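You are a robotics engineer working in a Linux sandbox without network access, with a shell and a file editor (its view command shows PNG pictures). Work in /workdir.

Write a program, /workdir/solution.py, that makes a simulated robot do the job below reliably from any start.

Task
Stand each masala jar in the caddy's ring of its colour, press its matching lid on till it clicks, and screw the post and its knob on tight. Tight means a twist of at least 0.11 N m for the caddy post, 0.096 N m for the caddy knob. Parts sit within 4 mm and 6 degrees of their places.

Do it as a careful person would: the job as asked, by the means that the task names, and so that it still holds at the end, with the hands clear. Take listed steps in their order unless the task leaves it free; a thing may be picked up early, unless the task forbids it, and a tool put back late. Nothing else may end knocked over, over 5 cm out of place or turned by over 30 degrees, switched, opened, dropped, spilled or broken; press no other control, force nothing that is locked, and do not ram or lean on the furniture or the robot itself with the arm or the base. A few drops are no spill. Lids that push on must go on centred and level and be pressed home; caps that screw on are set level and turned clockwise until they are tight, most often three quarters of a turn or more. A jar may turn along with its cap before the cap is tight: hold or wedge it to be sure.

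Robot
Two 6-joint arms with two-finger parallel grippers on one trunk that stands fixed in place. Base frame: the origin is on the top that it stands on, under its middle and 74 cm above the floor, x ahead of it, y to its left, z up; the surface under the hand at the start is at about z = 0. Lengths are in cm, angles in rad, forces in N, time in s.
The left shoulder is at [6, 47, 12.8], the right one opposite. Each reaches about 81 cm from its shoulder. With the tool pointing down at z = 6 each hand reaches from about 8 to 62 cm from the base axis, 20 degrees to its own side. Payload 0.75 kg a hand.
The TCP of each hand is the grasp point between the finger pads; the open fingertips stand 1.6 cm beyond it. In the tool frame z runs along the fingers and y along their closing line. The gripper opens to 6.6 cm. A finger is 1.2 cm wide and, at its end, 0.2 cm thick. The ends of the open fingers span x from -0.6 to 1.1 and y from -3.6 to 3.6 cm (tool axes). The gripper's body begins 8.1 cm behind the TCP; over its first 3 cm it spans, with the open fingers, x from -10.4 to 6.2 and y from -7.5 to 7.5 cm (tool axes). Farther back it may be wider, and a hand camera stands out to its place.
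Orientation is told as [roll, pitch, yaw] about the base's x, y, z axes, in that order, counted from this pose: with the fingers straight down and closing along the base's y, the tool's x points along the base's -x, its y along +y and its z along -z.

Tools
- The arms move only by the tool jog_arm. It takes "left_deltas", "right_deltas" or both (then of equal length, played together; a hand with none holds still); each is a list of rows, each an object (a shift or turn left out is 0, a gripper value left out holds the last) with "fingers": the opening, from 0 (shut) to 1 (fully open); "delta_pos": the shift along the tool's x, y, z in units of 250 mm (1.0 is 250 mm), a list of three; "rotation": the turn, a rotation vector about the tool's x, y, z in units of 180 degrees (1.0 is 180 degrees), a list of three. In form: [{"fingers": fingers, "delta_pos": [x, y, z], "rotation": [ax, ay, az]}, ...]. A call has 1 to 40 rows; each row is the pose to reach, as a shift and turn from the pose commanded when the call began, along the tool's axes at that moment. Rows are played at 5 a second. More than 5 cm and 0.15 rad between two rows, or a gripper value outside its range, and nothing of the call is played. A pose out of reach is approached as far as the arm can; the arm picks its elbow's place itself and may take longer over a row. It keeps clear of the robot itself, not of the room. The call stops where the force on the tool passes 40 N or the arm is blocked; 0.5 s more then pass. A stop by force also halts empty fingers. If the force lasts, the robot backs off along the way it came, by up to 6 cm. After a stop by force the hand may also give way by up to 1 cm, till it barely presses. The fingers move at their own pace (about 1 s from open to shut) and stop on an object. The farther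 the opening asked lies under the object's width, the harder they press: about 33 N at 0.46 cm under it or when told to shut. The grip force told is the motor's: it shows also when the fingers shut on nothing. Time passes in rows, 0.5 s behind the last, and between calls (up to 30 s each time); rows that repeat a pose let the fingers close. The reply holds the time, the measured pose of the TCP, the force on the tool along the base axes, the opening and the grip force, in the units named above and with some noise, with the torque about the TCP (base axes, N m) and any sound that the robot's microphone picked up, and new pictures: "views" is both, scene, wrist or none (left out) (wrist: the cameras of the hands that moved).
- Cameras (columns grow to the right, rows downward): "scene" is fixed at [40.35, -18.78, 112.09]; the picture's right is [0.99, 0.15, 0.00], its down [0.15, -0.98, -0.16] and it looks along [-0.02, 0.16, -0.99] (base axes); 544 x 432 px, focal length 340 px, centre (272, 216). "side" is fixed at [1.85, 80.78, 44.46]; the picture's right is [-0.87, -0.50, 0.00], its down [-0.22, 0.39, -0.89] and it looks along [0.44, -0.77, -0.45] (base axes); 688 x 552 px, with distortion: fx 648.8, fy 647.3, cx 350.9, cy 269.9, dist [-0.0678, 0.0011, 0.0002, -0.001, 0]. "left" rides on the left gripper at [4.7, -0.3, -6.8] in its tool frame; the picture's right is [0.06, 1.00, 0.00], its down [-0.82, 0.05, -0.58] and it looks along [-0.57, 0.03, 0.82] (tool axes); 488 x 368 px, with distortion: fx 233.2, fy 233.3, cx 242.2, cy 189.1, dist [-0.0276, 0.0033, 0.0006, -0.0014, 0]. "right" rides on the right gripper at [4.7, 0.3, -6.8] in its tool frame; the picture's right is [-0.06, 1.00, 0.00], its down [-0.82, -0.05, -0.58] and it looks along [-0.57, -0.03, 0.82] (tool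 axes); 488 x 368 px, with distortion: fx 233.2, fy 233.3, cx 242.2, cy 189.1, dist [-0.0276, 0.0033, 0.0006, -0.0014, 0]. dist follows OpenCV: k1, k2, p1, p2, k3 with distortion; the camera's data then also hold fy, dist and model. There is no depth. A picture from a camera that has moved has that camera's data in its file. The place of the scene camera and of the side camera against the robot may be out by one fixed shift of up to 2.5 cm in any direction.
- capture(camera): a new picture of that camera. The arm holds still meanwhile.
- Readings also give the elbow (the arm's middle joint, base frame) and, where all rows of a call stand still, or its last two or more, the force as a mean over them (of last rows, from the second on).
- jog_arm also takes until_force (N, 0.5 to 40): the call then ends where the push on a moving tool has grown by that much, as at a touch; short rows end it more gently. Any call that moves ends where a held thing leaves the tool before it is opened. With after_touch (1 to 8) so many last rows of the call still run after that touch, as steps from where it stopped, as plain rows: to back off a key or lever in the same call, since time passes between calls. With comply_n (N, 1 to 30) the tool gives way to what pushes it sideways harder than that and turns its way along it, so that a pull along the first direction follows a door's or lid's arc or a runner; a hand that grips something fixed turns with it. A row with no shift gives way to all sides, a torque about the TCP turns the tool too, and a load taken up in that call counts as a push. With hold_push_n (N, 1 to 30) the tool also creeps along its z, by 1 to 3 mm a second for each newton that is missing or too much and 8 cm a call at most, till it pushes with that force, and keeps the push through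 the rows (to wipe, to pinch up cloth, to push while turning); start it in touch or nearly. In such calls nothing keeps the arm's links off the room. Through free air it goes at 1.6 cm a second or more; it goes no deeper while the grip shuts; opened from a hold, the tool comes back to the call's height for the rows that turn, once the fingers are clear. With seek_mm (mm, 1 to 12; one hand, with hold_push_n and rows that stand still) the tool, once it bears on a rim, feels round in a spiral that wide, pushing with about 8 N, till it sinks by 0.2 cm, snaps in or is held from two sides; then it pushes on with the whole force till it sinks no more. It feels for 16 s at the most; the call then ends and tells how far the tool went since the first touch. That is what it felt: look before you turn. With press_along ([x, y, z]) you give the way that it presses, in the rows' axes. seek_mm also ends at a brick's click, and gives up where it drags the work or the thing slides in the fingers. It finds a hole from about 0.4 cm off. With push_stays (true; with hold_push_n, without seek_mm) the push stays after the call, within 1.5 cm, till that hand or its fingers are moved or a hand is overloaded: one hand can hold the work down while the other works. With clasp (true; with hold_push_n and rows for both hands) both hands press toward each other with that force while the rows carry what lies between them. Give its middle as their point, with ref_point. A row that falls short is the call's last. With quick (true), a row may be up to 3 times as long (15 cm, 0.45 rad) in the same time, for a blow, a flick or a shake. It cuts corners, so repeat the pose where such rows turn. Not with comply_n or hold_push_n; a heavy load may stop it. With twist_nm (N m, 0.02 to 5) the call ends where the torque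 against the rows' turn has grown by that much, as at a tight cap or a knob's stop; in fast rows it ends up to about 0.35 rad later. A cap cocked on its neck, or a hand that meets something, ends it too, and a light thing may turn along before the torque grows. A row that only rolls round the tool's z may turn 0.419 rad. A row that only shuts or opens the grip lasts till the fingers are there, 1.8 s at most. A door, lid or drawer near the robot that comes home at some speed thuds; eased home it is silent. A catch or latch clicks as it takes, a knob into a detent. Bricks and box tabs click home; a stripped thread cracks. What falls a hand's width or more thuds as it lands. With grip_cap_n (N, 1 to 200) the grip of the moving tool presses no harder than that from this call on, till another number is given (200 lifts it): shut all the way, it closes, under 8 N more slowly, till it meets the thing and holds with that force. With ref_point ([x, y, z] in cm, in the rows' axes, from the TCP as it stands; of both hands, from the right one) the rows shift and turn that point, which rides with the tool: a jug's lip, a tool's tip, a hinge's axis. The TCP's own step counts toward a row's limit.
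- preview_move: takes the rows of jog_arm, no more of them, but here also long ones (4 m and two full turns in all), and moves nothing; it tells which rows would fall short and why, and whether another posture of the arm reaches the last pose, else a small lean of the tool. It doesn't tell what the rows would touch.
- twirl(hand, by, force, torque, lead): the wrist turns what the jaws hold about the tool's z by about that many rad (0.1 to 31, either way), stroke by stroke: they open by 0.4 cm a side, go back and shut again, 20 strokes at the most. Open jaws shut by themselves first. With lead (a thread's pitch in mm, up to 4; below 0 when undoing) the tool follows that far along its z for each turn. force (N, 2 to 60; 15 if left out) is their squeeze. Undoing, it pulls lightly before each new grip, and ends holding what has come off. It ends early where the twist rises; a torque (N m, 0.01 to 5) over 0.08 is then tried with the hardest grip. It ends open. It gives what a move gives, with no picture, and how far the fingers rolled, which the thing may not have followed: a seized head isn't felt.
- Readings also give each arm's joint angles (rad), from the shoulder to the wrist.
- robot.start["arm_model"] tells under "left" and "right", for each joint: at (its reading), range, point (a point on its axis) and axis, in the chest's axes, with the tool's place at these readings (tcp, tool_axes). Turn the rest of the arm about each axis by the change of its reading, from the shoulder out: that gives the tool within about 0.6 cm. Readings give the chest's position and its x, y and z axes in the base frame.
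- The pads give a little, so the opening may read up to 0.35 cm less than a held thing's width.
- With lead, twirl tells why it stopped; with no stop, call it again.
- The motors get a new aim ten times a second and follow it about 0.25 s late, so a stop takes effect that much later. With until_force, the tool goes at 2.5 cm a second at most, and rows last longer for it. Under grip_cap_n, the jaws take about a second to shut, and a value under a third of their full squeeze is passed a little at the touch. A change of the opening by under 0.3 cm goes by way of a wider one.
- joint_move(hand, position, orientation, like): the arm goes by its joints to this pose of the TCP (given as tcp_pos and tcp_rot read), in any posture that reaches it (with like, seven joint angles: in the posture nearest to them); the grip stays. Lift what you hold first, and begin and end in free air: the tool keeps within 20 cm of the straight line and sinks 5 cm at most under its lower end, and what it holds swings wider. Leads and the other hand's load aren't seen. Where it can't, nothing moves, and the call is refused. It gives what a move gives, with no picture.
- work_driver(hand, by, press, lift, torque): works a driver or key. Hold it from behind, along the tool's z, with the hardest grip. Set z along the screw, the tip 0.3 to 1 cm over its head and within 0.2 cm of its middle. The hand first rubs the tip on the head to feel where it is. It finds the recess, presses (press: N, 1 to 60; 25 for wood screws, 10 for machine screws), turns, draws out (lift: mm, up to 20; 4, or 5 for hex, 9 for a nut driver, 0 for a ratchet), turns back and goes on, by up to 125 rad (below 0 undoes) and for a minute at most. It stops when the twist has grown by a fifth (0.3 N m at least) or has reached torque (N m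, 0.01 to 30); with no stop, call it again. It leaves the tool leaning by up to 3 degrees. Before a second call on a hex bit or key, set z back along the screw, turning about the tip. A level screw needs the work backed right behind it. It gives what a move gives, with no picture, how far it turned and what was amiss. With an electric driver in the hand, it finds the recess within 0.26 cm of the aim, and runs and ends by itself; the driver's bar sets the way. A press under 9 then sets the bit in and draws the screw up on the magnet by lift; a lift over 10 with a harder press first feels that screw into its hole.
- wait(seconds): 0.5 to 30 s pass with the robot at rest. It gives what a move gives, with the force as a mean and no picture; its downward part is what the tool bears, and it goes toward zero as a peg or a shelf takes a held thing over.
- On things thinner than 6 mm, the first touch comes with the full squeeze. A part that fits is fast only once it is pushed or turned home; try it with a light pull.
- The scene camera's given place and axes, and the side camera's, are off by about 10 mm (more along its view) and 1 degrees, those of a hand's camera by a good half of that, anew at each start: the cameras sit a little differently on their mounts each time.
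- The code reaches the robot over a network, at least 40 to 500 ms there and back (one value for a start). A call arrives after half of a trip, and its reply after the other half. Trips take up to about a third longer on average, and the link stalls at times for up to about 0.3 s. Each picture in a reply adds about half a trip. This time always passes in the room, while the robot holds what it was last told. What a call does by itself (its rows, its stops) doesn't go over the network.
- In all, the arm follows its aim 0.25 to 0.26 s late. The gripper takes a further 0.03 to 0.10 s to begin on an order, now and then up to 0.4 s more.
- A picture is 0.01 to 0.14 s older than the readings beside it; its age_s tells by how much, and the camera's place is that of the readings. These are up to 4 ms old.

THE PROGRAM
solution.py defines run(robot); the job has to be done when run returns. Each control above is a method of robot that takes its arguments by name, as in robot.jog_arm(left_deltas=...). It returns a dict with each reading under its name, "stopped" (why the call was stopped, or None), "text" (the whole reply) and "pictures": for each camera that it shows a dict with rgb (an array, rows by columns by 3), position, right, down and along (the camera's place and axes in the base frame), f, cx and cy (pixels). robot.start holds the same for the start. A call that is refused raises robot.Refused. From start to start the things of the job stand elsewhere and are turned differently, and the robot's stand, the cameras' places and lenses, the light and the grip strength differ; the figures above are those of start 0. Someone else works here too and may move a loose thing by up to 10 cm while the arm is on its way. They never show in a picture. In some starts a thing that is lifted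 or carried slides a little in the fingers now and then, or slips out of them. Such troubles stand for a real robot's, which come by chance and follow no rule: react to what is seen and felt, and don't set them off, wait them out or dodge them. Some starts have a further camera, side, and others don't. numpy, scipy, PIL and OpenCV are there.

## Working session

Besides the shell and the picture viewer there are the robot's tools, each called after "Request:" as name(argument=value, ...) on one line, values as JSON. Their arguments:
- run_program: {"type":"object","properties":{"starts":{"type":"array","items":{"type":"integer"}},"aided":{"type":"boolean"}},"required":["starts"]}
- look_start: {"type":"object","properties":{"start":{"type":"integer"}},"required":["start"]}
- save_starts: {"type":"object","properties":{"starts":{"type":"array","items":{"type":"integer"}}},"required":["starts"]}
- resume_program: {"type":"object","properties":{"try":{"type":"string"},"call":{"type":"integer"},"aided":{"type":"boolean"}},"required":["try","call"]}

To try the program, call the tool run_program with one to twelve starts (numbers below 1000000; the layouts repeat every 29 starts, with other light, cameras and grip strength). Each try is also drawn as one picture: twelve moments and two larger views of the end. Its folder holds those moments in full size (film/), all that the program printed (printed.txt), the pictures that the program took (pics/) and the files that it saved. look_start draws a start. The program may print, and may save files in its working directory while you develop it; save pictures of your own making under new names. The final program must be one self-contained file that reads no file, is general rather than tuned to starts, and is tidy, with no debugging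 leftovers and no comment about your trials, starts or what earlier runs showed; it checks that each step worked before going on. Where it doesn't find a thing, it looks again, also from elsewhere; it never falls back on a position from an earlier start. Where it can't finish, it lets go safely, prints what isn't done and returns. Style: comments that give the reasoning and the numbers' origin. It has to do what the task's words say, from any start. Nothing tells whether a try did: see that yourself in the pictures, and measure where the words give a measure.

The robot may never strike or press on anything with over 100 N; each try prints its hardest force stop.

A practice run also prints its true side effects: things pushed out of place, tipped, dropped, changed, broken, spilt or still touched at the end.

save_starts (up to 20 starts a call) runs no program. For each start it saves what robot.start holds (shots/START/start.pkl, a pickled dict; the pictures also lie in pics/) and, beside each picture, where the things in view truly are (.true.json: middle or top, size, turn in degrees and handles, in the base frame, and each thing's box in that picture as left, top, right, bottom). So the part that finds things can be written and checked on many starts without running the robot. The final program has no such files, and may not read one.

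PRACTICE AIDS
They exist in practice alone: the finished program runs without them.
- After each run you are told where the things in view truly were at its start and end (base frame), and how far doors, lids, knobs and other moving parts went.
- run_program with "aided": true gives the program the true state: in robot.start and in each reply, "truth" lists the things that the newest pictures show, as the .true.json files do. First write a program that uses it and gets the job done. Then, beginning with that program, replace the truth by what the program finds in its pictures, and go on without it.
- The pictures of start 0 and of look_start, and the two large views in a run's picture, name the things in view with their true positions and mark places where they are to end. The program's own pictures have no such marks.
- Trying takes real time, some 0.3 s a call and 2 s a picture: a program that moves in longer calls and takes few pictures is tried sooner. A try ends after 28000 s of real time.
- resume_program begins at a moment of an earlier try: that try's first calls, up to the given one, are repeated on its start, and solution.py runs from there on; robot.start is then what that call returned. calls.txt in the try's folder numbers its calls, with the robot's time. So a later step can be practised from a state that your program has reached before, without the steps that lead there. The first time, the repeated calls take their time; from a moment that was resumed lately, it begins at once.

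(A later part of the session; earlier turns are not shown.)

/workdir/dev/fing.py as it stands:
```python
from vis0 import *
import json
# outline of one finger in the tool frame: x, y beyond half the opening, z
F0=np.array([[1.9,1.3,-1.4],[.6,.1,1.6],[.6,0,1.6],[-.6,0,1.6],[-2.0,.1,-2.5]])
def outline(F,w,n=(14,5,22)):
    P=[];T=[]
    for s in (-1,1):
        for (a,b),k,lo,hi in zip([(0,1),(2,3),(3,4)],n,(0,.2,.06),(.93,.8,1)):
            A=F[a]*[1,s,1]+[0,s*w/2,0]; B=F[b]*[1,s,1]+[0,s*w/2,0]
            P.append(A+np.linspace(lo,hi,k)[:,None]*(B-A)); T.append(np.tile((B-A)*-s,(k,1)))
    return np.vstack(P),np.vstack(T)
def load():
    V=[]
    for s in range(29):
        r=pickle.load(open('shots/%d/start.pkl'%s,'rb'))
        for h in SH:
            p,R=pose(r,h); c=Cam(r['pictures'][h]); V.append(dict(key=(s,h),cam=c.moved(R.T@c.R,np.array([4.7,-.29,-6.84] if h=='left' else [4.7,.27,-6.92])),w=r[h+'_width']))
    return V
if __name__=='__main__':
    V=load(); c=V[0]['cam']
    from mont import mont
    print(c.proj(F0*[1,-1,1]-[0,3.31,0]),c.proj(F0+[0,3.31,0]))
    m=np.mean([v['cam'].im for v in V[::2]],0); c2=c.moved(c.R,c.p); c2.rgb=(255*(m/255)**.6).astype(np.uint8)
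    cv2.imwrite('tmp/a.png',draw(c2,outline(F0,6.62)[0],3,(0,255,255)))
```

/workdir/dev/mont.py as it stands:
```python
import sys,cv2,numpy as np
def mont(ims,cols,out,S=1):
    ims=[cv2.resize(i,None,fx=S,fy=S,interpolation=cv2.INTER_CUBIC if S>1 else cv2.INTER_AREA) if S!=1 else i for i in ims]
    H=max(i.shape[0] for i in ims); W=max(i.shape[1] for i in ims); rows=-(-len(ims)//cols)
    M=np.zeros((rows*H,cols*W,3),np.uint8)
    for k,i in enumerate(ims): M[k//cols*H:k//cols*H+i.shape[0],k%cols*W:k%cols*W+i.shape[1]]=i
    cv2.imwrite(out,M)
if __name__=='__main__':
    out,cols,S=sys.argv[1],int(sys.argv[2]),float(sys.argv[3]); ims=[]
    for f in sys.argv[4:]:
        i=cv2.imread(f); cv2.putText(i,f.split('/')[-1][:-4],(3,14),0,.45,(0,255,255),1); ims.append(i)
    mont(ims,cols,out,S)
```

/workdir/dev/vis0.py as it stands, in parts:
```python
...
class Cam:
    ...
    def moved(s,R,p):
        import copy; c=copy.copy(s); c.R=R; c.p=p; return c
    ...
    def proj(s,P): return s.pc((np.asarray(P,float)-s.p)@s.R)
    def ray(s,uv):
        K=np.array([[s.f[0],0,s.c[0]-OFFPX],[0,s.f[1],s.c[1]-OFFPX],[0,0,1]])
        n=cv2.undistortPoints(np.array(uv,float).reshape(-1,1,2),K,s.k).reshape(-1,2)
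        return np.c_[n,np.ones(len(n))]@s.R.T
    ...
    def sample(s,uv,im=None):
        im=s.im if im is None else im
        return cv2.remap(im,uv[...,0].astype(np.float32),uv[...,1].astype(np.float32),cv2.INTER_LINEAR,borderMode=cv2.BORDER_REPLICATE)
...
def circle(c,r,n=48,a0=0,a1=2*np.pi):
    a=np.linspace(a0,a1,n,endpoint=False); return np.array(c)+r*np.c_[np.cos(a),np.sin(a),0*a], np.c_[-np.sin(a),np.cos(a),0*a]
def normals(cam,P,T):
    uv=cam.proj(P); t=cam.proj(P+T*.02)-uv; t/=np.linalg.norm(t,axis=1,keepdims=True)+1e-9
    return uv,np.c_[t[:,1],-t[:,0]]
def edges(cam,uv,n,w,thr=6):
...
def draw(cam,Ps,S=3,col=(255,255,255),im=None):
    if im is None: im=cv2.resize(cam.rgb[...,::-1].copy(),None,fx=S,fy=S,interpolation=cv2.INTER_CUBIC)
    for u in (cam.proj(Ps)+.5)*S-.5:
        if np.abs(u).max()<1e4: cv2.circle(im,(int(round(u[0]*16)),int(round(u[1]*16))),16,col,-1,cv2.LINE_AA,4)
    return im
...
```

View /workdir/tmp/a.png

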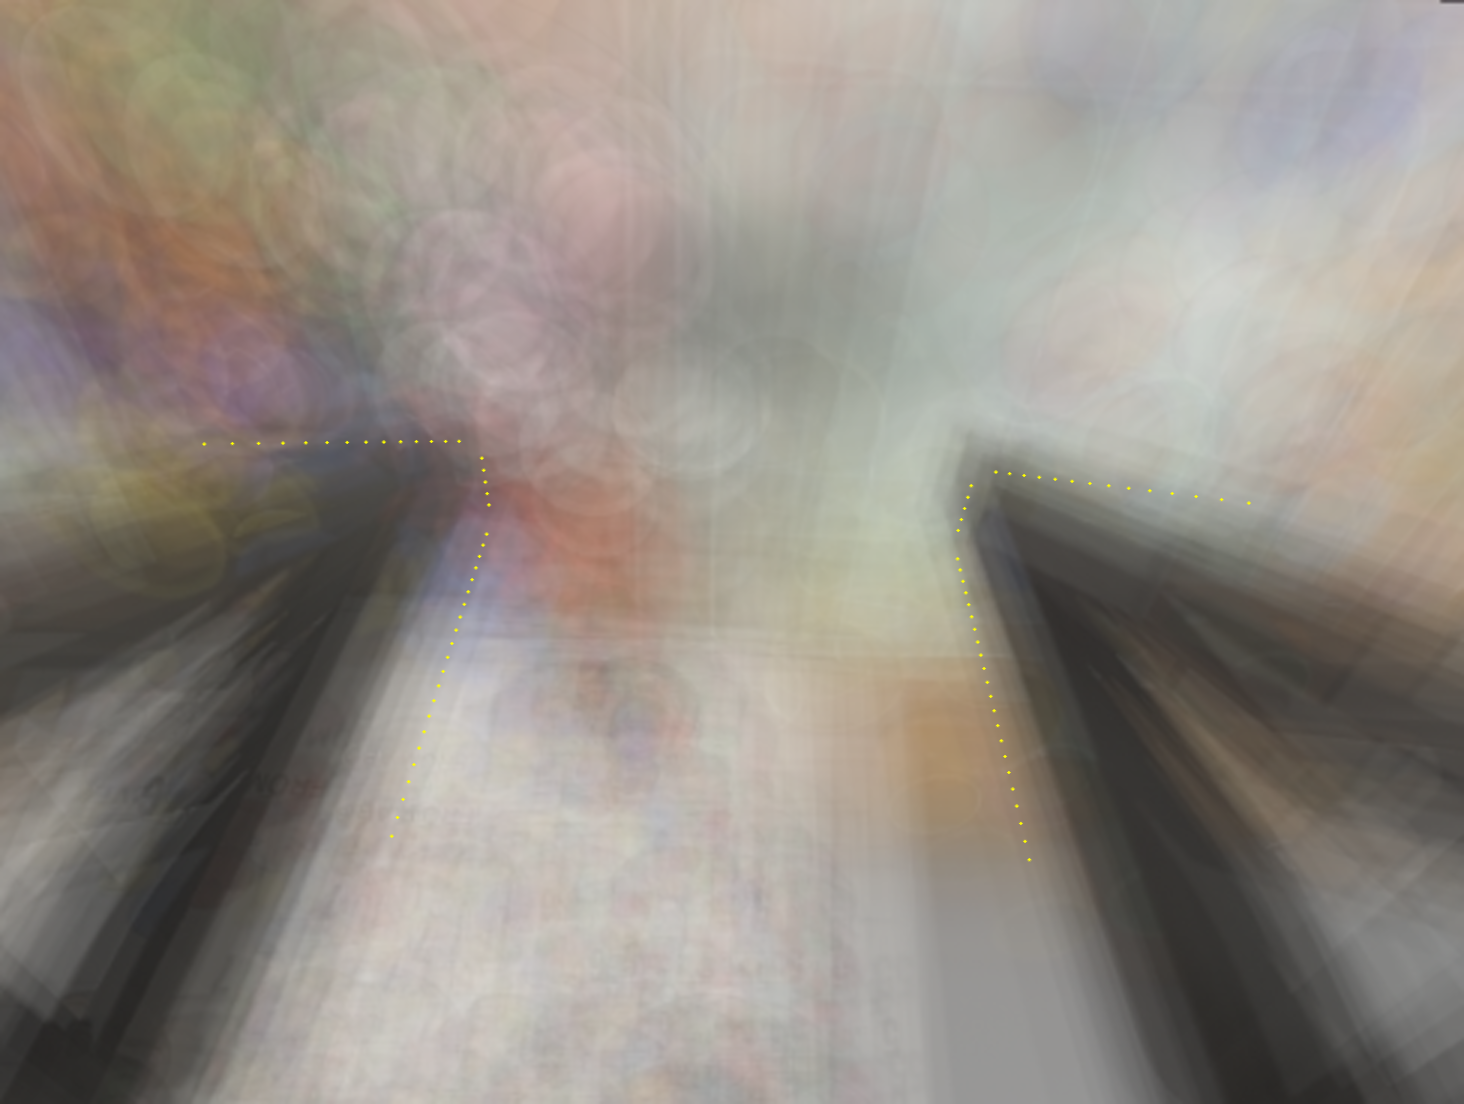

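```bash
cd /workdir; cat > dev/fing2.py <<'E'
from fing import *
from mont import mont
from PIL import Image
V=load(); base=V[0]['cam']
def mounted(c,x): return c.moved(rv(np.radians(x[:3]))@c.R,c.p+x[3:])
m0=np.array([.06,-.3,.25,-.11,.33,-.99]); c=mounted(base,m0)
# hand-picked: triangulate
def tri(ul,ur,w,dy=0):
    r=least_squares(lambda X:np.r_[c.proj((X+[0,w/2,0])*[1,-1,1])-ul,c.proj(X+[0,w/2,0])-ur],[0,0,0.]); return r.x,r.fun
print(tri((157,128),(314,138),6.62),tri((160.6,150),(309,157),6.62),tri((66,354),(372,354),6.62))
print(tri(((1163-830)/1.7,52/1.7+100),((1299-830)/1.7,61/1.7+100),3.33))
print(tri(((368)/1.7,(511-456)/1.7+100),((436)/1.7,(514-456)/1.7+100),1.6))
def onplane(uv,y):
    d=c.ray(uv)[0]; return c.p+d*(y-c.p[1])/d[1]
print(onplane((66,354),-3.6),onplane((0,159),-5))
E
python3 dev/fing2.py
```

```text
(array([ 1.211, -0.33 ,  0.566]), array([-0.031,  0.606,  0.038, -0.618])) (array([-0.366,  0.158,  1.975]), array([ 0.022, -0.44 , -0.025,  0.449])) (array([ 2.156, -1.92 , -7.009]), array([ 0.19 , -4.05 , -0.025,  4.224]))
(array([ 1.786, -0.412, -0.894]), array([-0.022,  0.41 ,  0.024, -0.414]))
(array([0.391, 0.137, 2.557]), array([ 0.013, -0.234, -0.013,  0.235]))
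[-1.681 -3.6   -5.796] [ 2.002 -5.    -3.51 ]
```

```bash
cd /workdir; cat > dev/fing2.py <<'E'
from fing import *
from mont import mont
from PIL import Image
V=load(); base=V[0]['cam']
def mounted(c,x): return c.moved(rv(np.radians(x[:3]))@c.R,c.p+x[3:])
m0=np.array([.06,-.3,.25,-.11,.33,-.99]); c=mounted(base,m0)
def onplane(uv,y):
    d=c.ray(uv)[0]; X=c.p+d*(y-c.p[1])/d[1]; return np.array([X[0],-X[1]-3.31,X[2]])
F=np.array([onplane((60,147),-4.7),onplane((157,128),-3.4),onplane((157,128),-3.4),onplane((160.6,150),-3.4),onplane((80,325),-3.6)])
print(F)
def withim(c,f):
    c=c.moved(c.R,c.p); c.rgb=np.array(Image.open(f).convert('RGB')); c.im=c.rgb.astype(np.float32); return c
ex=[dict(key=(0,'left'),cam=withim(base,'runs/003_start0/pics/%s_left.png'%n),w=w) for n,w in (('045',6.62),('051',3.33),('050',1.6))]
ex+=[dict(key=(0,'left'),cam=withim(base,'runs/005_start0/pics/%s_left.png'%n),w=6.62) for n in ('026','020')]
def sqrtim(c): c.im=255*np.sqrt(c.im/255)
def meas(v,F,m,wd):
    cam=mounted(v['cam'],m); P,T=outline(F,v['w']); uv,n=normals(cam,P,T); d,ok,b=edges(cam,uv,n,wd,12)
    q=uv+n*d[:,None]
    a=cam.sample((q+1.5*n)[None])[0].max(1); bb=cam.sample((q-1.5*n)[None])[0].max(1)
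    return q,n,ok
def unF(x): F=x.reshape(5,3).copy(); return F
m=m0.copy()
for wd in (8,6,4,3,2,2):
    O=[meas(v,F,m,wd) for v in ex]
    def res(x):
        out=[]
        for v,(q,n,ok) in zip(ex,O):
            out.append((((mounted(v['cam'],x[15:]).proj(outline(unF(x[:15]),v['w'])[0])-q)*n).sum(1))[ok])
        return np.concatenate(out+[(x[:15]-F.ravel())*.5,(x[15:]-m0)*[1,1,1,1,1,30]*3])
    r=least_squares(res,np.r_[F.ravel(),m],loss='cauchy',f_scale=wd/4); F=unF(r.x[:15]); m=r.x[15:]; print(wd,np.median(abs(r.fun)),m)
print(F.round(2))
pickle.dump((F,m),open('tmp/F.pkl','wb'))
mont([draw(mounted(v['cam'],m),outline(F,v['w'])[0],2,(0,255,255))[200:] for v in ex[:4]],2,'tmp/a.png')
E
python3 dev/fing2.py
```

```text
[[ 1.656  1.39  -2.161]
 [ 0.762  0.09   1.748]
 [ 0.762  0.09   1.748]
 [-0.285  0.09   1.772]
 [-1.63   0.29  -5.185]]
8 0.12539663693073588 [-0.277 -0.299  0.044 -0.078  0.272 -0.99 ]
6 0.13837409561416616 [-0.328 -0.298 -0.026 -0.1    0.256 -0.99 ]
4 0.12250291285784434 [-0.352 -0.299 -0.031 -0.107  0.252 -0.99 ]
3 0.12610539355621056 [-0.338 -0.3    0.016 -0.109  0.26  -0.99 ]
2 0.14202768132193355 [-0.37  -0.3   -0.045 -0.113  0.249 -0.99 ]
2 0.12020902618466804 [-0.367 -0.3   -0.042 -0.11   0.249 -0.99 ]
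[[ 1.31  1.33 -0.98]
 [ 0.71 -0.13  2.16]
 [ 0.5  -0.01  1.62]
 [-0.18 -0.01  1.64]
 [-2.65  0.68 -5.05]]
```

View /workdir/tmp/a.png

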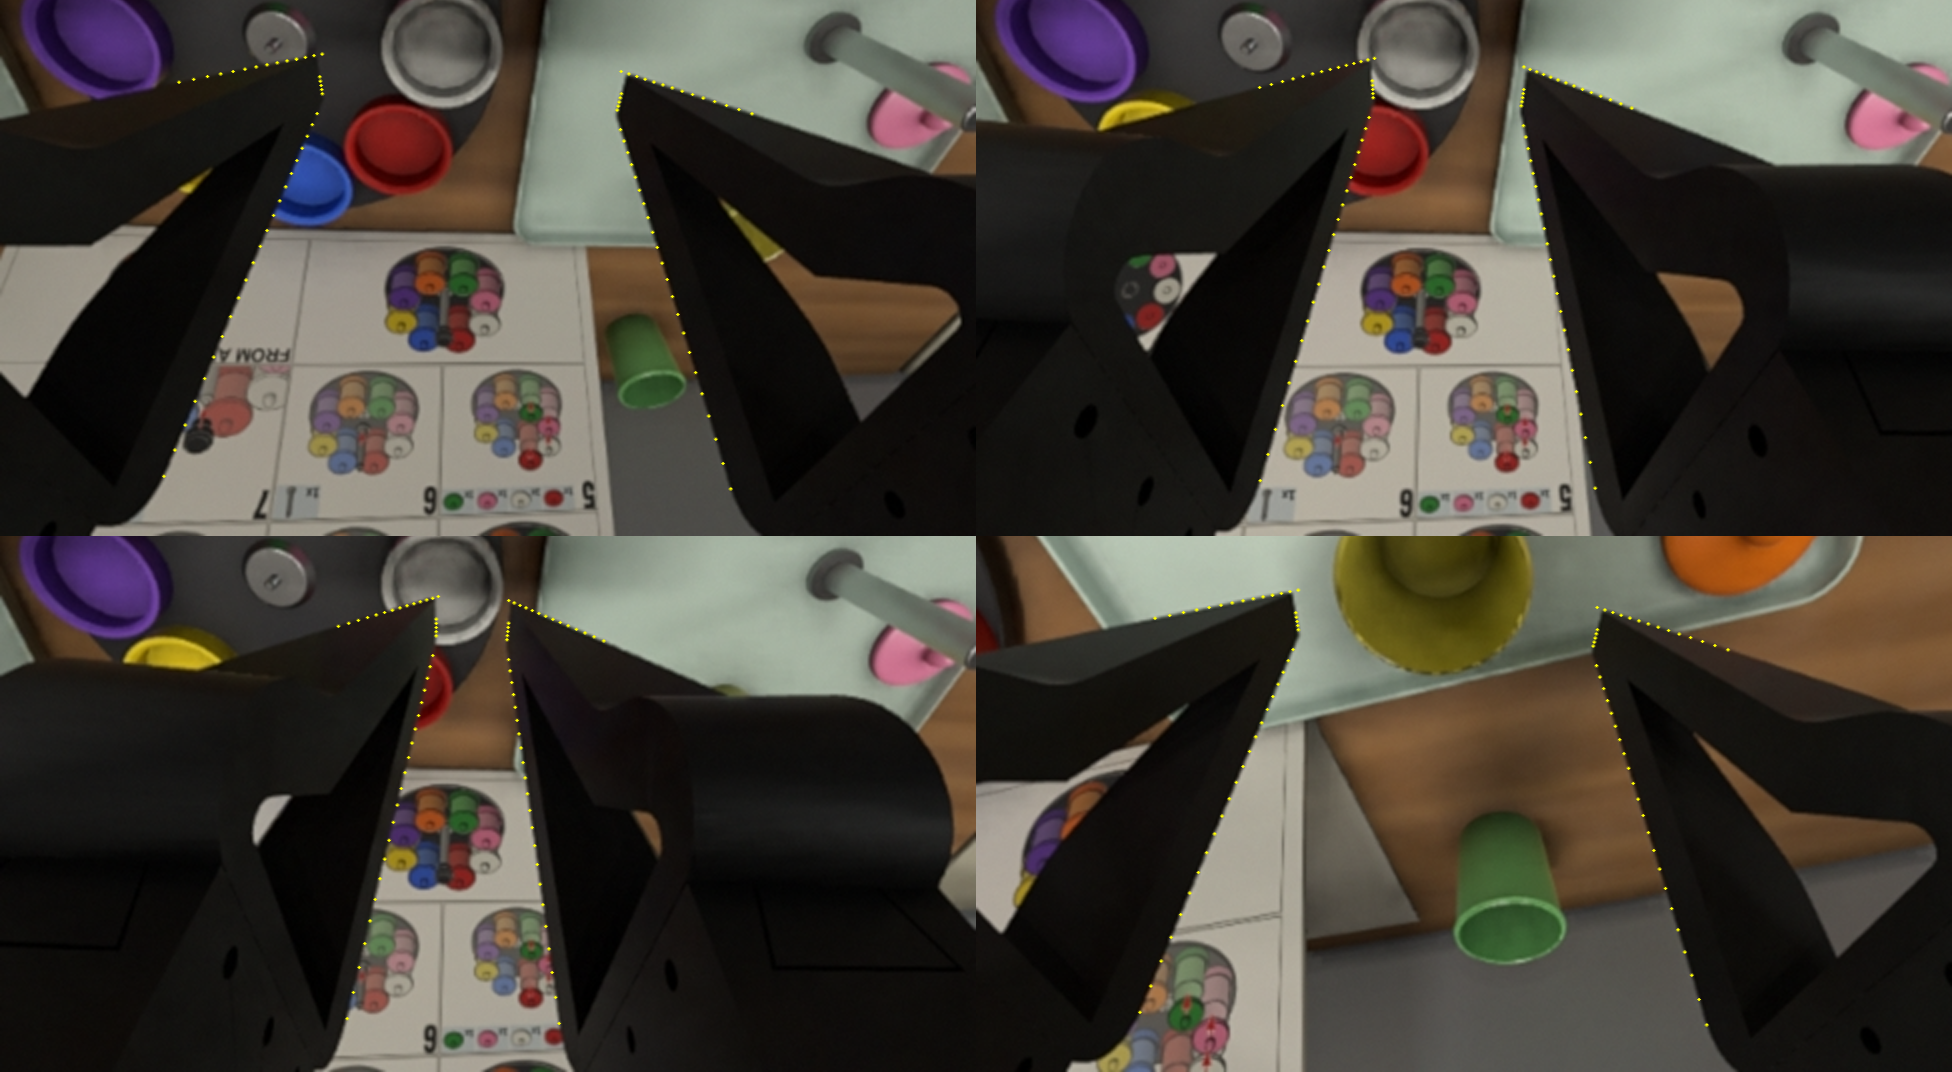

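```bash
mkdir -p /workdir/src; cd /workdir; cat > src/a_head.py <<'E'
"""Assemble the spice caddy: eight jars, their lids, then the post and its knob.

The arms' readings are off by up to 6 degrees, so each arm first calibrates itself and its camera
on the caddy.  Every part is then measured from close by before it is gripped, again in the
fingers, and once more where it was put.  Lengths are in cm, angles in rad, forces in N.
"""
import cv2
import numpy as np
from scipy.optimize import least_squares, linear_sum_assignment
from scipy.spatial.transform import Rotation

UP = np.array([0.0, 0.0, 1.0])
LEVEL = np.eye(3)


class Trouble(Exception):
    """A step did not work; the message says what was seen or felt."""


# ---------------------------------------------------------------- geometry and kinematics

def turn(vector):
    """Rotation matrix (or matrices) of a rotation vector."""
    return Rotation.from_rotvec(vector).as_matrix()


def turn_vector(matrix):
    return Rotation.from_matrix(matrix).as_rotvec()


def about_y(angle):
    c, s = np.cos(angle), np.sin(angle)
    return np.array([[c, 0, s], [0, 1, 0], [-s, 0, c]])


def about_z(angle):
    c, s = np.cos(angle), np.sin(angle)
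    return np.array([[c, -s, 0], [s, c, 0], [0, 0, 1]])


def heading(angle):
    return np.array([np.cos(angle), np.sin(angle), 0.0])


def bearing(vector):
    return np.arctan2(vector[1], vector[0])


def wrap(angle):
    return (angle + np.pi) % (2 * np.pi) - np.pi


def apart(a, b):
    """Horizontal distance."""
    return np.hypot(a[..., 0] - b[..., 0], a[..., 1] - b[..., 1])


def tilt(axes):
    """Angle between a thing's own z axis and the vertical."""
    return np.arccos(np.clip(axes[2, 2], -1, 1))


FINGERS_DOWN = np.diag([-1.0, 1.0, -1.0])


def tool_axes(yaw, lean=0.0):
    """Fingers down, then leant by `lean` so that they point toward the heading `yaw`."""
    return about_z(yaw) @ about_y(-lean) @ FINGERS_DOWN


# Links of robot.start["arm_model"]; the upper arm is cranked forward by CRANK.
SHOULDER = {"left": np.array([6.0, 47.0, 12.8]), "right": np.array([6.0, -47.0, 12.8])}
UPPER_ARM, FOREARM, HAND, CRANK = 30.59, 30.0, 19.97, 0.1958
JOINT_LOW = np.array([-3.054, -1.815, 0.035, -3.054, -1.83, -3.054])
JOINT_HIGH = np.array([3.054, 1.222, 3.107, 3.054, 2.199, 3.054])


def forward(side, q):
    """TCP position and tool axes at the joint angles q."""
    axes = about_z(q[0])
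    elbow = SHOULDER[side] + axes @ about_y(q[1] + CRANK)[:, 2] * UPPER_ARM
    axes = axes @ about_y(q[1] + q[2])
    wrist = elbow + axes[:, 2] * FOREARM
    axes = axes @ about_z(q[3]) @ about_y(q[4]) @ about_z(q[5])
    return wrist + axes[:, 2] * HAND, axes


def inverse(side, tcp, axes):
    """Joint angles, elbow up.  Beyond reach the elbow comes out straight, below its limit."""
    wrist = tcp - axes[:, 2] * HAND - SHOULDER[side]
    bend = np.arccos(np.clip((wrist @ wrist - UPPER_ARM ** 2 - FOREARM ** 2)
                             / (2 * UPPER_ARM * FOREARM), -1, 1))
    rise = (np.arctan2(np.hypot(wrist[0], wrist[1]), wrist[2])
            - np.arctan2(FOREARM * np.sin(bend), UPPER_ARM + FOREARM * np.cos(bend)))
    rest = (about_z(bearing(wrist)) @ about_y(rise + bend)).T @ axes
    return np.array([bearing(wrist), rise - CRANK, bend + CRANK, np.arctan2(rest[1, 2], rest[0, 2]),
                     np.arccos(np.clip(rest[2, 2], -1, 1)), np.arctan2(rest[2, 1], -rest[2, 0])])

E
cat > src/b_view.py <<'E'

# ---------------------------------------------------------------- pictures

# Three edges of a finger's silhouette as the hand camera sees them, each from its first to its
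# second point: tool x, y beyond half the opening, tool z.  Triangulated from several openings.
FINGER_EDGES = np.array([[[1.31, 1.33, -0.98], [0.82, 0.135, 1.59]],
                         [[0.62, -0.01, 1.62], [-0.10, -0.01, 1.64]],
                         [[-0.35, 0.04, 1.17], [-2.65, 0.68, -5.05]]])


def finger_outline(opening):
    """Points along both fingers' silhouettes, and tangents, in the tool frame."""
    points, tangents = [], []
    for mirror in (-1, 1):
        for (first, last), count in zip(FINGER_EDGES + [0, opening / 2, 0], (14, 6, 20)):
            points.append(np.linspace(first, last, count) * [1, mirror, 1])
            tangents.append(np.tile((last - first) * [1, mirror, 1] * mirror, (count, 1)))
    return np.vstack(points), np.vstack(tangents)


class View:
    """A picture with the place and axes of its camera."""

    def __init__(self, picture):
        self.rgb = np.ascontiguousarray(picture["rgb"])
        self.eye = np.array(picture["position"], float)
        self.axes = Rotation.from_matrix(np.array(
            [picture["right"], picture["down"], picture["along"]], float).T).as_matrix()
        self.focal = np.array([picture["f"], picture.get("fy", picture["f"])])
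        self.middle = np.array([picture["cx"], picture["cy"]]) - 0.5   # pixel centres are whole
        self.lens = np.array(picture.get("dist", np.zeros(5)), float)
        lab = cv2.cvtColor(self.rgb.astype(np.float32) / 255, cv2.COLOR_RGB2Lab)
        self.lab = lab * np.float32([1.0, 1.5, 1.5])   # colour counts more than shading
        self.clear = np.zeros(self.rgb.shape[:2], np.float32)
        self.clear[4:-4, 4:-4] = 1

    def pixels(self, local):
        """Where points given in the camera's own frame show in the picture."""
        depth = np.maximum(local[..., 2], 1e-3)
        x, y = np.clip(local[..., 0] / depth, -3, 3), np.clip(local[..., 1] / depth, -3, 3)
        r2 = np.minimum(x * x + y * y, 4)
        k1, k2, p1, p2, _ = self.lens
        gain = 1 + r2 * (k1 + r2 * k2)
        return np.stack([x * gain + 2 * p1 * x * y + p2 * (r2 + 2 * x * x),
                         y * gain + 2 * p2 * x * y + p1 * (r2 + 2 * y * y)], -1) * self.focal + self.middle

    def project(self, points):
        return self.pixels((points - self.eye) @ self.axes)

    def normals(self, points, tangents):
        """Pixels of outline points and the outline's unit normals there."""
        at = self.project(points)
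        along = self.project(points + 0.01 * tangents) - at
        along /= np.linalg.norm(along, axis=-1, keepdims=True) + 1e-12
        return at, np.stack([along[..., 1], -along[..., 0]], -1)

    def mask_fingers(self, tcp, axes, opening):
        """Leave out the fingers and all that lies outward of them, with a margin of 4 px."""
        for mirror in (-1, 1):
            edges = (FINGER_EDGES + [0, opening / 2, 0]) * [1, mirror, 1]
            corners = self.project(tcp + edges.reshape(-1, 3) @ axes.T)
            far = 600 * np.array([mirror, 0])
            foot = 3 * corners[-1] - 2 * corners[-2]
            tip = [corners[2, 0], corners[1, 1] - 2]
            polygon = np.int32([corners[0] + far, *corners[:2], tip, *corners[2:], foot, foot + far])
            cv2.fillPoly(self.clear, [polygon], 0)
            cv2.polylines(self.clear, [polygon], True, 0, 7)


def sample(image, at):
    """Bilinear samples of an image at an array of pixels; zero outside it."""
    flat = at.reshape(-1, 2).astype(np.float32)
    padded = np.zeros((len(flat) // 1024 + 1, 1024, 2), np.float32)   # remap takes no long rows
    padded.reshape(-1, 2)[:len(flat)] = flat
    values = cv2.remap(image, padded, None, cv2.INTER_LINEAR)
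    return values.reshape((-1,) + image.shape[2:])[:len(flat)].reshape(at.shape[:-1] + image.shape[2:])


def find_edges(view, at, normals, window, least=2.5):
    """The strongest edge near each pixel, sought along its normal: pixels and which were found."""
    steps = np.arange(-window - 1, window + 1.01, 0.5)
    across = at[:, None] + normals[:, None] * steps[:, None]
    profile = sample(view.lab, across)
    slope = np.linalg.norm(profile[:, 2:] - profile[:, :-2], axis=2)
    steps = steps[1:-1]
    peak = (slope[:, 1:-1] >= slope[:, :-2]) & (slope[:, 1:-1] > slope[:, 2:])
    peak &= sample(view.clear, across[:, 2:-2]) > 0.5
    merit = peak * np.sqrt(slope[:, 1:-1]) * np.exp(-0.5 * (steps[1:-1] / (0.8 * window)) ** 2)
    rows, best = np.arange(len(at)), merit.argmax(1) + 1
    before, top, after = slope[rows, best - 1], slope[rows, best], slope[rows, best + 1]
    shift = steps[best] + 0.25 * (before - after) / np.minimum(before - 2 * top + after, -1e-6)
    found = (merit.max(1) > 0) & (top > least)
    return at + normals * np.where(found, shift, 0)[:, None], found


def climb(score, spread, rounds=7, tries=500):
    """Maximise score(rows of parameters) by random search that narrows on the best so far."""
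    generator = np.random.default_rng(0)
    best, spread = np.zeros(len(spread)), np.array(spread, float)
    for _ in range(rounds):
        rows = best + generator.normal(size=(tries, len(spread))) * spread
        rows[0] = best
        scores = score(rows)
        best, spread = rows[scores.argmax()], spread * 0.6
    return best, scores.max()


class Fit:
    """A model's pose as found in pictures, with the edge pixels that bear it out."""

    def __init__(self, place, axes):
        self.place, self.axes = np.array(place, float), axes
        self.matches = []    # per view: model points, their edge pixels, normals
        self.support = 0.0   # share of the visible outline that lies on an edge
        self.count = 0
        self.spread = np.full(6, np.inf)


def fit_outline(views, outline, place, axes, slack, windows=(5, 4, 3, 2, 2), hidden=None):
    """Move a model till its outline lies on the pictures' edges.

    outline(eye) gives points and tangents in the model's frame.  slack holds the standard
    deviations of the first guess: three shifts and three turns, along the base axes.
    """
    slack = np.maximum(np.array(slack, float), 1e-5)
    change = np.zeros(6)
    fit = Fit(place, axes)
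    for window in windows:
        fit.matches, visible = [], 0
        for view in views:
            points, tangents = outline(fit.axes.T @ (view.eye - fit.place))
            world = fit.place + points @ fit.axes.T
            at, normals = view.normals(world, tangents @ fit.axes.T)
            shown = sample(view.clear, at) > 0.5
            if hidden is not None:
                shown &= ~hidden(view.eye, world)
            edge, found = find_edges(view, at, normals, window)
            found &= shown
            visible += shown.sum()
            fit.matches.append((points[found], edge[found], normals[found]))

        def misses(x):
            moved = turn(x[3:]) @ axes
            return np.concatenate([((view.project(place + x[:3] + points @ moved.T) - edge) * normals).sum(1)
                                   for view, (points, edge, normals) in zip(views, fit.matches)])

        miss = misses(change)
        slopes = np.array([(misses(change + step) - miss) / 1e-4 for step in np.eye(6) * 1e-4]).T
        step, scale = np.zeros(6), max(0.5, window / 4)
        for _ in range(6):   # reweighted least squares, so that false edges count little
            weight = 1 / (scale ** 2 + (miss + slopes @ step) ** 2)
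            stiffness = slopes.T @ (slopes * weight[:, None]) + np.diag(slack ** -2)
            step = -np.linalg.solve(stiffness, slopes.T @ (weight * miss) + change / slack ** 2)
        change += step
        fit.place, fit.axes = place + change[:3], turn(change[3:]) @ axes
    close = np.abs(misses(change)) < 0.8
    ends = np.cumsum([len(points) for points, _, _ in fit.matches])
    fit.matches = [tuple(part[keep] for part in match)
                   for match, keep in zip(fit.matches, np.split(close, ends[:-1]))]
    fit.count, fit.support = close.sum(), close.sum() / max(visible, 1)
    fit.spread = np.sqrt(np.diag(np.linalg.inv(stiffness)))
    return fit

E
cat > src/c_shape.py <<'E'

# ---------------------------------------------------------------- the parts' shapes

class Shape:
    """A round part, given by its profile: (radius, height) from the foot up."""

    def __init__(self, name, profile, creases=()):
        self.name, self.creases = name, creases
        self.r, self.z = np.array(profile, float).T
        self.radius, self.height = self.r.max(), self.z.max()
        # Outward normal of the underside, of each band between two circles, and of the top.
        normals = np.vstack([[0, -1], np.c_[np.diff(self.z), -np.diff(self.r)], [0, 1]])
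        self.normals = normals / np.linalg.norm(normals, axis=1, keepdims=True)

    def blocks(self, eye, points, margin=0.0):
        """Which points the part hides from the eye; all in the part's own frame."""
        rays = eye - points
        rays /= np.linalg.norm(rays, axis=1, keepdims=True)
        span = self.radius + self.height / 2
        middle = np.maximum((([0, 0, self.height / 2] - points) * rays).sum(1), span + 0.2)
        walk = points[:, None] + rays[:, None] * (middle[:, None] + np.linspace(-span, span, 60))[..., None]
        radius = np.interp(walk[..., 2], self.z, self.r + margin, left=0, right=0)
        return (np.hypot(walk[..., 0], walk[..., 1]) < radius).any(1)

    def outline(self, eye, spacing=0.3):
        """Points and tangents of the silhouette and the visible creases, seen from the eye."""
        distance, toward = max(np.hypot(eye[0], eye[1]), 1e-6), bearing(eye)
        points, tangents = [], []
        for i, (r, z) in enumerate(zip(self.r, self.z)):
            angle = np.linspace(0, 2 * np.pi, int(2 * np.pi * r / spacing) + 6, endpoint=False)
            below, above = (n_r * (distance * np.cos(angle - toward) - r) + n_z * (eye[2] - z) > 0
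                            for n_r, n_z in self.normals[i:i + 2])
            (r0, z0), (r1, z1) = self.normals[i:i + 2]
            if r0 * z1 > z0 * r1:   # only a convex corner can be seen in silhouette
                angle = angle[below | above if i in self.creases else below != above]
                points.append(np.c_[r * np.cos(angle), r * np.sin(angle), np.full(len(angle), z)])
                tangents.append(np.c_[-np.sin(angle), np.cos(angle), np.zeros(len(angle))])
            grazing = (r - z1 / r1 * (eye[2] - z)) / distance if i + 1 < len(self.r) and r1 > 0.01 else 2
            if abs(grazing) < 1:
                for angle in toward + np.array([-1, 1]) * np.arccos(grazing):
                    first, last = (self.r[k] * heading(angle) + self.z[k] * UP for k in (i, i + 1))
                    count = int(np.linalg.norm(last - first) / spacing) + 1
                    points.append(first + (np.arange(count)[:, None] + 0.5) / count * (last - first))
                    tangents.append(np.tile(last - first, (count, 1)))
        points, tangents = np.vstack(points), np.vstack(tangents)
        seen = ~self.blocks(eye, points, -0.04)
        return points[seen], tangents[seen]


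JAR = Shape("jar", [(2.5, 0), (2.85, 6.4)])
LID = Shape("lid", [(3.2, 0), (3.2, 0.7), (0.5, 1.5), (0.5, 1.8), (0.65, 2.3), (0.45, 2.8), (0.1, 3.0)])
POST = Shape("post", [(1.5, 0), (1.5, 0.4), (0.75, 0.4), (0.75, 10), (0.25, 10), (0.25, 11.2)])
KNOB = Shape("knob", [(1.2, 0), (1.2, 1.2), (1.75, 1.3), (1.75, 3.0)])

# The caddy: eight rings round its middle, counter-clockwise in this order, with their OpenCV hues.
HUES = {"blue": 112, "red": 0, "white": None, "pink": 168,
        "green": 60, "orange": 13, "purple": 135, "yellow": 26}
COLOURS = list(HUES)
RING_CIRCLE, RING_RADIUS, RING_TOP = 9.09, 3.26, 3.0
RINGS = RING_CIRCLE * np.array([heading(i * np.pi / 4) for i in range(8)])


def circles(centres, radius, count):
    """Points and tangents of level circles."""
    spokes = np.array([heading(a) for a in np.linspace(0, 2 * np.pi, count, endpoint=False)])
    return ((centres[:, None] + radius * spokes).reshape(-1, 3),
            np.tile(np.cross(UP, spokes), (len(centres), 1)))


RING_OUTLINE = circles(RINGS + RING_TOP * UP, RING_RADIUS, 48)


def colour_maps(view):
    """For each colour, how well every pixel matches it, from 0 to 1."""
    hue, saturation, value = cv2.split(cv2.cvtColor(view.rgb, cv2.COLOR_RGB2HSV).astype(np.float32))
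    maps = {}
    for colour, own in HUES.items():
        if own is None:
            match = np.clip((50 - saturation) / 20, 0, 1) * np.clip((value - 80) / 30, 0, 1)
        else:
            match = np.exp(-0.5 * (((hue - own + 90) % 180 - 90) / 5) ** 2) * (value > 30)
            match *= np.clip((saturation - (60 if colour in ("pink", "green", "purple") else 130)) / 40, 0, 1)
        maps[colour] = (match * view.clear).astype(np.float32)
    return maps


def ring_score(view, maps, places, axes):
    """How well the rings' colours show where each of many poses of the caddy would put them."""
    total = 0
    for colour, ring in zip(COLOURS, RINGS):
        points = circles((ring + RING_TOP * UP)[None], 2.7, 10)[0]
        world = places[:, None] + points @ np.swapaxes(axes, -1, -2)
        total = total + sample(maps[colour], view.project(world)).mean(1) * (0.3 if colour == "white" else 1)
    return total


def search_caddy(view, near, within):
    """The caddy's place and axes by its ring colours alone, and the score (up to 7.3)."""
    maps = colour_maps(view)
    grid = np.mgrid[-within:within + 0.1:1.5, -within:within + 0.1:1.5, 0:1].reshape(3, -1).T + near
    best = (-1, None, None)
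    for yaw in np.radians(np.arange(0, 360, 9)):
        scores = ring_score(view, maps, grid, about_z(yaw))
        if scores.max() > best[0]:
            best = (scores.max(), grid[scores.argmax()], about_z(yaw))
    return best


def match_rings(view, place, axes):
    """The empty caddy's pose, free in all six ways, in the picture of an uncalibrated camera."""
    maps = {colour: cv2.GaussianBlur(m, (0, 0), 2) for colour, m in colour_maps(view).items()}
    x, _ = climb(lambda x: ring_score(view, maps, place + x[:, :3], turn(x[:, 3:]) @ axes),
                 [2, 2, 1, 0.05, 0.05, 0.1])
    return fit_outline([view], lambda eye: RING_OUTLINE, place + x[:3], turn(x[3:]) @ axes,
                       [2, 2, 2, 0.1, 0.1, 0.1], (10, 8, 8, 6, 6, 4, 4, 3, 2, 2))

E
cat > dev/build.sh <<'E'
#!/bin/bash
cat /workdir/src/[a-z]_*.py > /workdir/dev/sol.py
E
chmod +x dev/build.sh; dev/build.sh
cat > dev/dv.py <<'E'
import sys,os,pickle,time
sys.path.insert(0,'/workdir/dev')
from sol import *
from mont import mont
np.set_printoptions(precision=3,suppress=True,linewidth=200)
def draw(view,P,S=3,col=(0,255,255),im=None,r=1.):
    if im is None: im=cv2.resize(view.rgb[...,::-1].copy(),None,fx=S,fy=S,interpolation=cv2.INTER_CUBIC)
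    if P is not None:
      for u in (view.project(P)+.5)*S-.5:
        if np.abs(u).max()<1e4: cv2.circle(im,(int(round(u[0]*16)),int(round(u[1]*16))),int(16*r),col,-1,cv2.LINE_AA,4)
    return im
def world_outline(shape,view,place,axes=LEVEL):
    return place+shape.outline(axes.T@(view.eye-place))[0]@axes.T
def crop(im,view,place,S,half):
    u=(view.project(place)*S).astype(int); im=cv2.copyMakeBorder(im,half,half,half,half,0)
    u=np.clip(u,0,[im.shape[1]-2*half,im.shape[0]-2*half])
    return im[u[1]:u[1]+2*half,u[0]:u[0]+2*half]
E
cat > dev/t1.py <<'E'
from dv import *
for run in ['004_start0','005_start0','004_start1']:
    log=pickle.load(open('runs/%s/log.pkl'%run,'rb')); t=[t for t in log[0]['truth'] if 'caddy' in t['name']][0]; c=np.array(t['centre'])*[1,1,0]
    out=[]
    for e in log:
        if e['tag']!='cal': continue
        (h,d),=e['pictures'].items(); v=View(d); t0=time.time(); f=match_rings(v,c+[2,-2,0],about_z(.1)); out.append('%d/%.2f'%(f.count,f.support))
    print(run,out,time.time()-t0)
for s in range(29):
    r=pickle.load(open('shots/%d/start.pkl'%s,'rb')); 
    import json
    tr=json.load(open('shots/%d/pics/000_scene.true.json'%s)); tr=tr if isinstance(tr,list) else tr['things']
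    c=np.array([t for t in tr if 'caddy' in t['name']][0]['centre'])*[1,1,0]; o=[]
    for k in ('scene','left','right'):
        t0=time.time(); sc,p,A=search_caddy(View(r['pictures'][k]),np.array([36,0,0.]),27); o.append('%s %.1f d=%.1f yaw %.0f'%(k,sc,apart(p,c),np.degrees(bearing(A[:,0]))))
    print(s,o,'%.1f'%(time.time()-t0))
E
python3 dev/t1.py
```

```text
004_start0 ['323/0.84', '320/0.83', '133/0.36', '325/0.88', '307/0.90', '321/0.84', '326/0.88', '315/0.82', '341/0.89', '323/0.84', '231/0.97', '101/0.34', '160/1.00', '334/0.93', '335/0.87', '316/0.82', '362/0.94', '329/0.86', '272/0.79', '331/0.86', '359/0.95', '354/0.92', '224/1.00', '268/0.95', '72/0.51', '324/0.84'] 0.05585956573486328
005_start0 ['318/0.83', '322/0.85', '315/0.82', '324/0.84', '322/0.84', '331/0.86', '331/0.86', '326/0.85', '351/0.91', '344/0.90'] 0.049430131912231445
004_start1 ['321/0.84', '317/0.83', '146/0.41', '331/0.89', '313/0.83', '315/0.82', '333/0.87', '327/0.85', '224/0.98', '255/0.91', '143/0.99', '320/0.93', '327/0.85', '309/0.84', '371/0.97', '341/0.89', '301/0.85', '331/0.90', '319/0.90', '336/0.88', '339/0.88', '341/0.89', '367/0.98', '377/0.98', '217/1.00', '275/0.99', '133/1.00', '330/0.98', '357/0.93', '341/0.89'] 0.047982215881347656
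0 ['scene 2.4 d=0.9 yaw 0', 'left 3.5 d=2.2 yaw 9', 'right 3.7 d=1.2 yaw -9'] 0.2
1 ['scene 1.4 d=1.5 yaw 9', 'left 2.7 d=0.8 yaw 0', 'right 2.7 d=2.2 yaw 0'] 0.2
2 ['scene 2.9 d=1.2 yaw 0', 'left 2.7 d=2.3 yaw 0', 'right 5.1 d=2.2 yaw 0'] 0.2
3 ['scene 4.5 d=3.1 yaw 0', 'left 4.1 d=1.3 yaw 0', 'right 3.3 d=3.6 yaw -9'] 0.2
4 ['scene 5.4 d=2.6 yaw 0', 'left 3.2 d=0.8 yaw 0', 'right 3.5 d=1.3 yaw 0'] 0.2
5 ['scene 3.0 d=1.6 yaw 0', 'left 4.8 d=0.9 yaw 0', 'right 4.5 d=2.1 yaw 0'] 0.2
6 ['scene 2.4 d=2.4 yaw 0', 'left 1.6 d=3.1 yaw 9', 'right 3.9 d=1.1 yaw 0'] 0.2
7 ['scene 2.1 d=2.6 yaw 0', 'left 4.3 d=1.2 yaw 0', 'right 3.5 d=2.2 yaw 0'] 0.2
8 ['scene 3.2 d=1.5 yaw 0', 'left 3.1 d=2.1 yaw 0', 'right 4.0 d=1.5 yaw 0'] 0.2
9 ['scene 2.8 d=2.2 yaw 0', 'left 4.6 d=1.0 yaw 0', 'right 3.4 d=1.0 yaw 0'] 0.2
10 ['scene 2.0 d=2.2 yaw 0', 'left 5.1 d=1.8 yaw 0', 'right 3.4 d=1.8 yaw -9'] 0.2
11 ['scene 2.4 d=2.2 yaw 0', 'left 4.9 d=1.2 yaw 0', 'right 5.2 d=2.5 yaw 0'] 0.2
12 ['scene 5.5 d=1.2 yaw 0', 'left 2.8 d=1.2 yaw 0', 'right 0.8 d=33.8 yaw 45'] 0.2
13 ['scene 6.2 d=2.2 yaw 0', 'left 3.4 d=1.5 yaw 0', 'right 5.3 d=1.5 yaw 0'] 0.2
14 ['scene 1.7 d=1.0 yaw 0', 'left 4.5 d=1.3 yaw -9', 'right 3.9 d=2.3 yaw 0'] 0.2
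15 ['scene 4.1 d=4.3 yaw 0', 'left 4.0 d=2.2 yaw 0', 'right 3.5 d=0.6 yaw -9'] 0.2
16 ['scene 5.0 d=4.6 yaw 0', 'left 2.6 d=0.6 yaw 0', 'right 2.9 d=1.2 yaw 0'] 0.2
17 ['scene 4.1 d=2.3 yaw 0', 'left 4.3 d=1.2 yaw 0', 'right 4.1 d=2.2 yaw -9'] 0.2
18 ['scene 3.7 d=3.1 yaw 0', 'left 3.9 d=1.0 yaw 0', 'right 3.6 d=2.7 yaw 0'] 0.2
19 ['scene 1.8 d=5.4 yaw 0', 'left 3.2 d=1.3 yaw 0', 'right 3.2 d=3.1 yaw 0'] 0.2
20 ['scene 6.2 d=1.0 yaw 0', 'left 4.2 d=2.2 yaw 0', 'right 4.9 d=1.0 yaw 0'] 0.2
21 ['scene 4.5 d=3.7 yaw 0', 'left 4.1 d=0.6 yaw 0', 'right 3.8 d=0.6 yaw 0'] 0.2
22 ['scene 2.9 d=1.6 yaw 0', 'left 2.4 d=3.4 yaw 0', 'right 4.2 d=3.9 yaw 0'] 0.2
23 ['scene 2.5 d=2.1 yaw 0', 'left 4.1 d=1.3 yaw 0', 'right 3.6 d=2.1 yaw 0'] 0.2
24 ['scene 4.5 d=2.4 yaw 0', 'left 3.5 d=1.1 yaw 0', 'right 3.3 d=1.1 yaw 0'] 0.2
25 ['scene 4.3 d=2.3 yaw 0', 'left 5.0 d=0.2 yaw 0', 'right 4.2 d=3.3 yaw 0'] 0.2
26 ['scene 3.5 d=0.8 yaw 0', 'left 3.2 d=0.8 yaw 0', 'right 5.1 d=1.3 yaw 0'] 0.2
27 ['scene 4.3 d=1.0 yaw 0', 'left 1.6 d=2.3 yaw 0', 'right 4.2 d=2.1 yaw 0'] 0.2
28 ['scene 1.5 d=3.1 yaw 9', 'left 4.5 d=1.0 yaw 0', 'right 4.7 d=1.5 yaw 0'] 0.2
```

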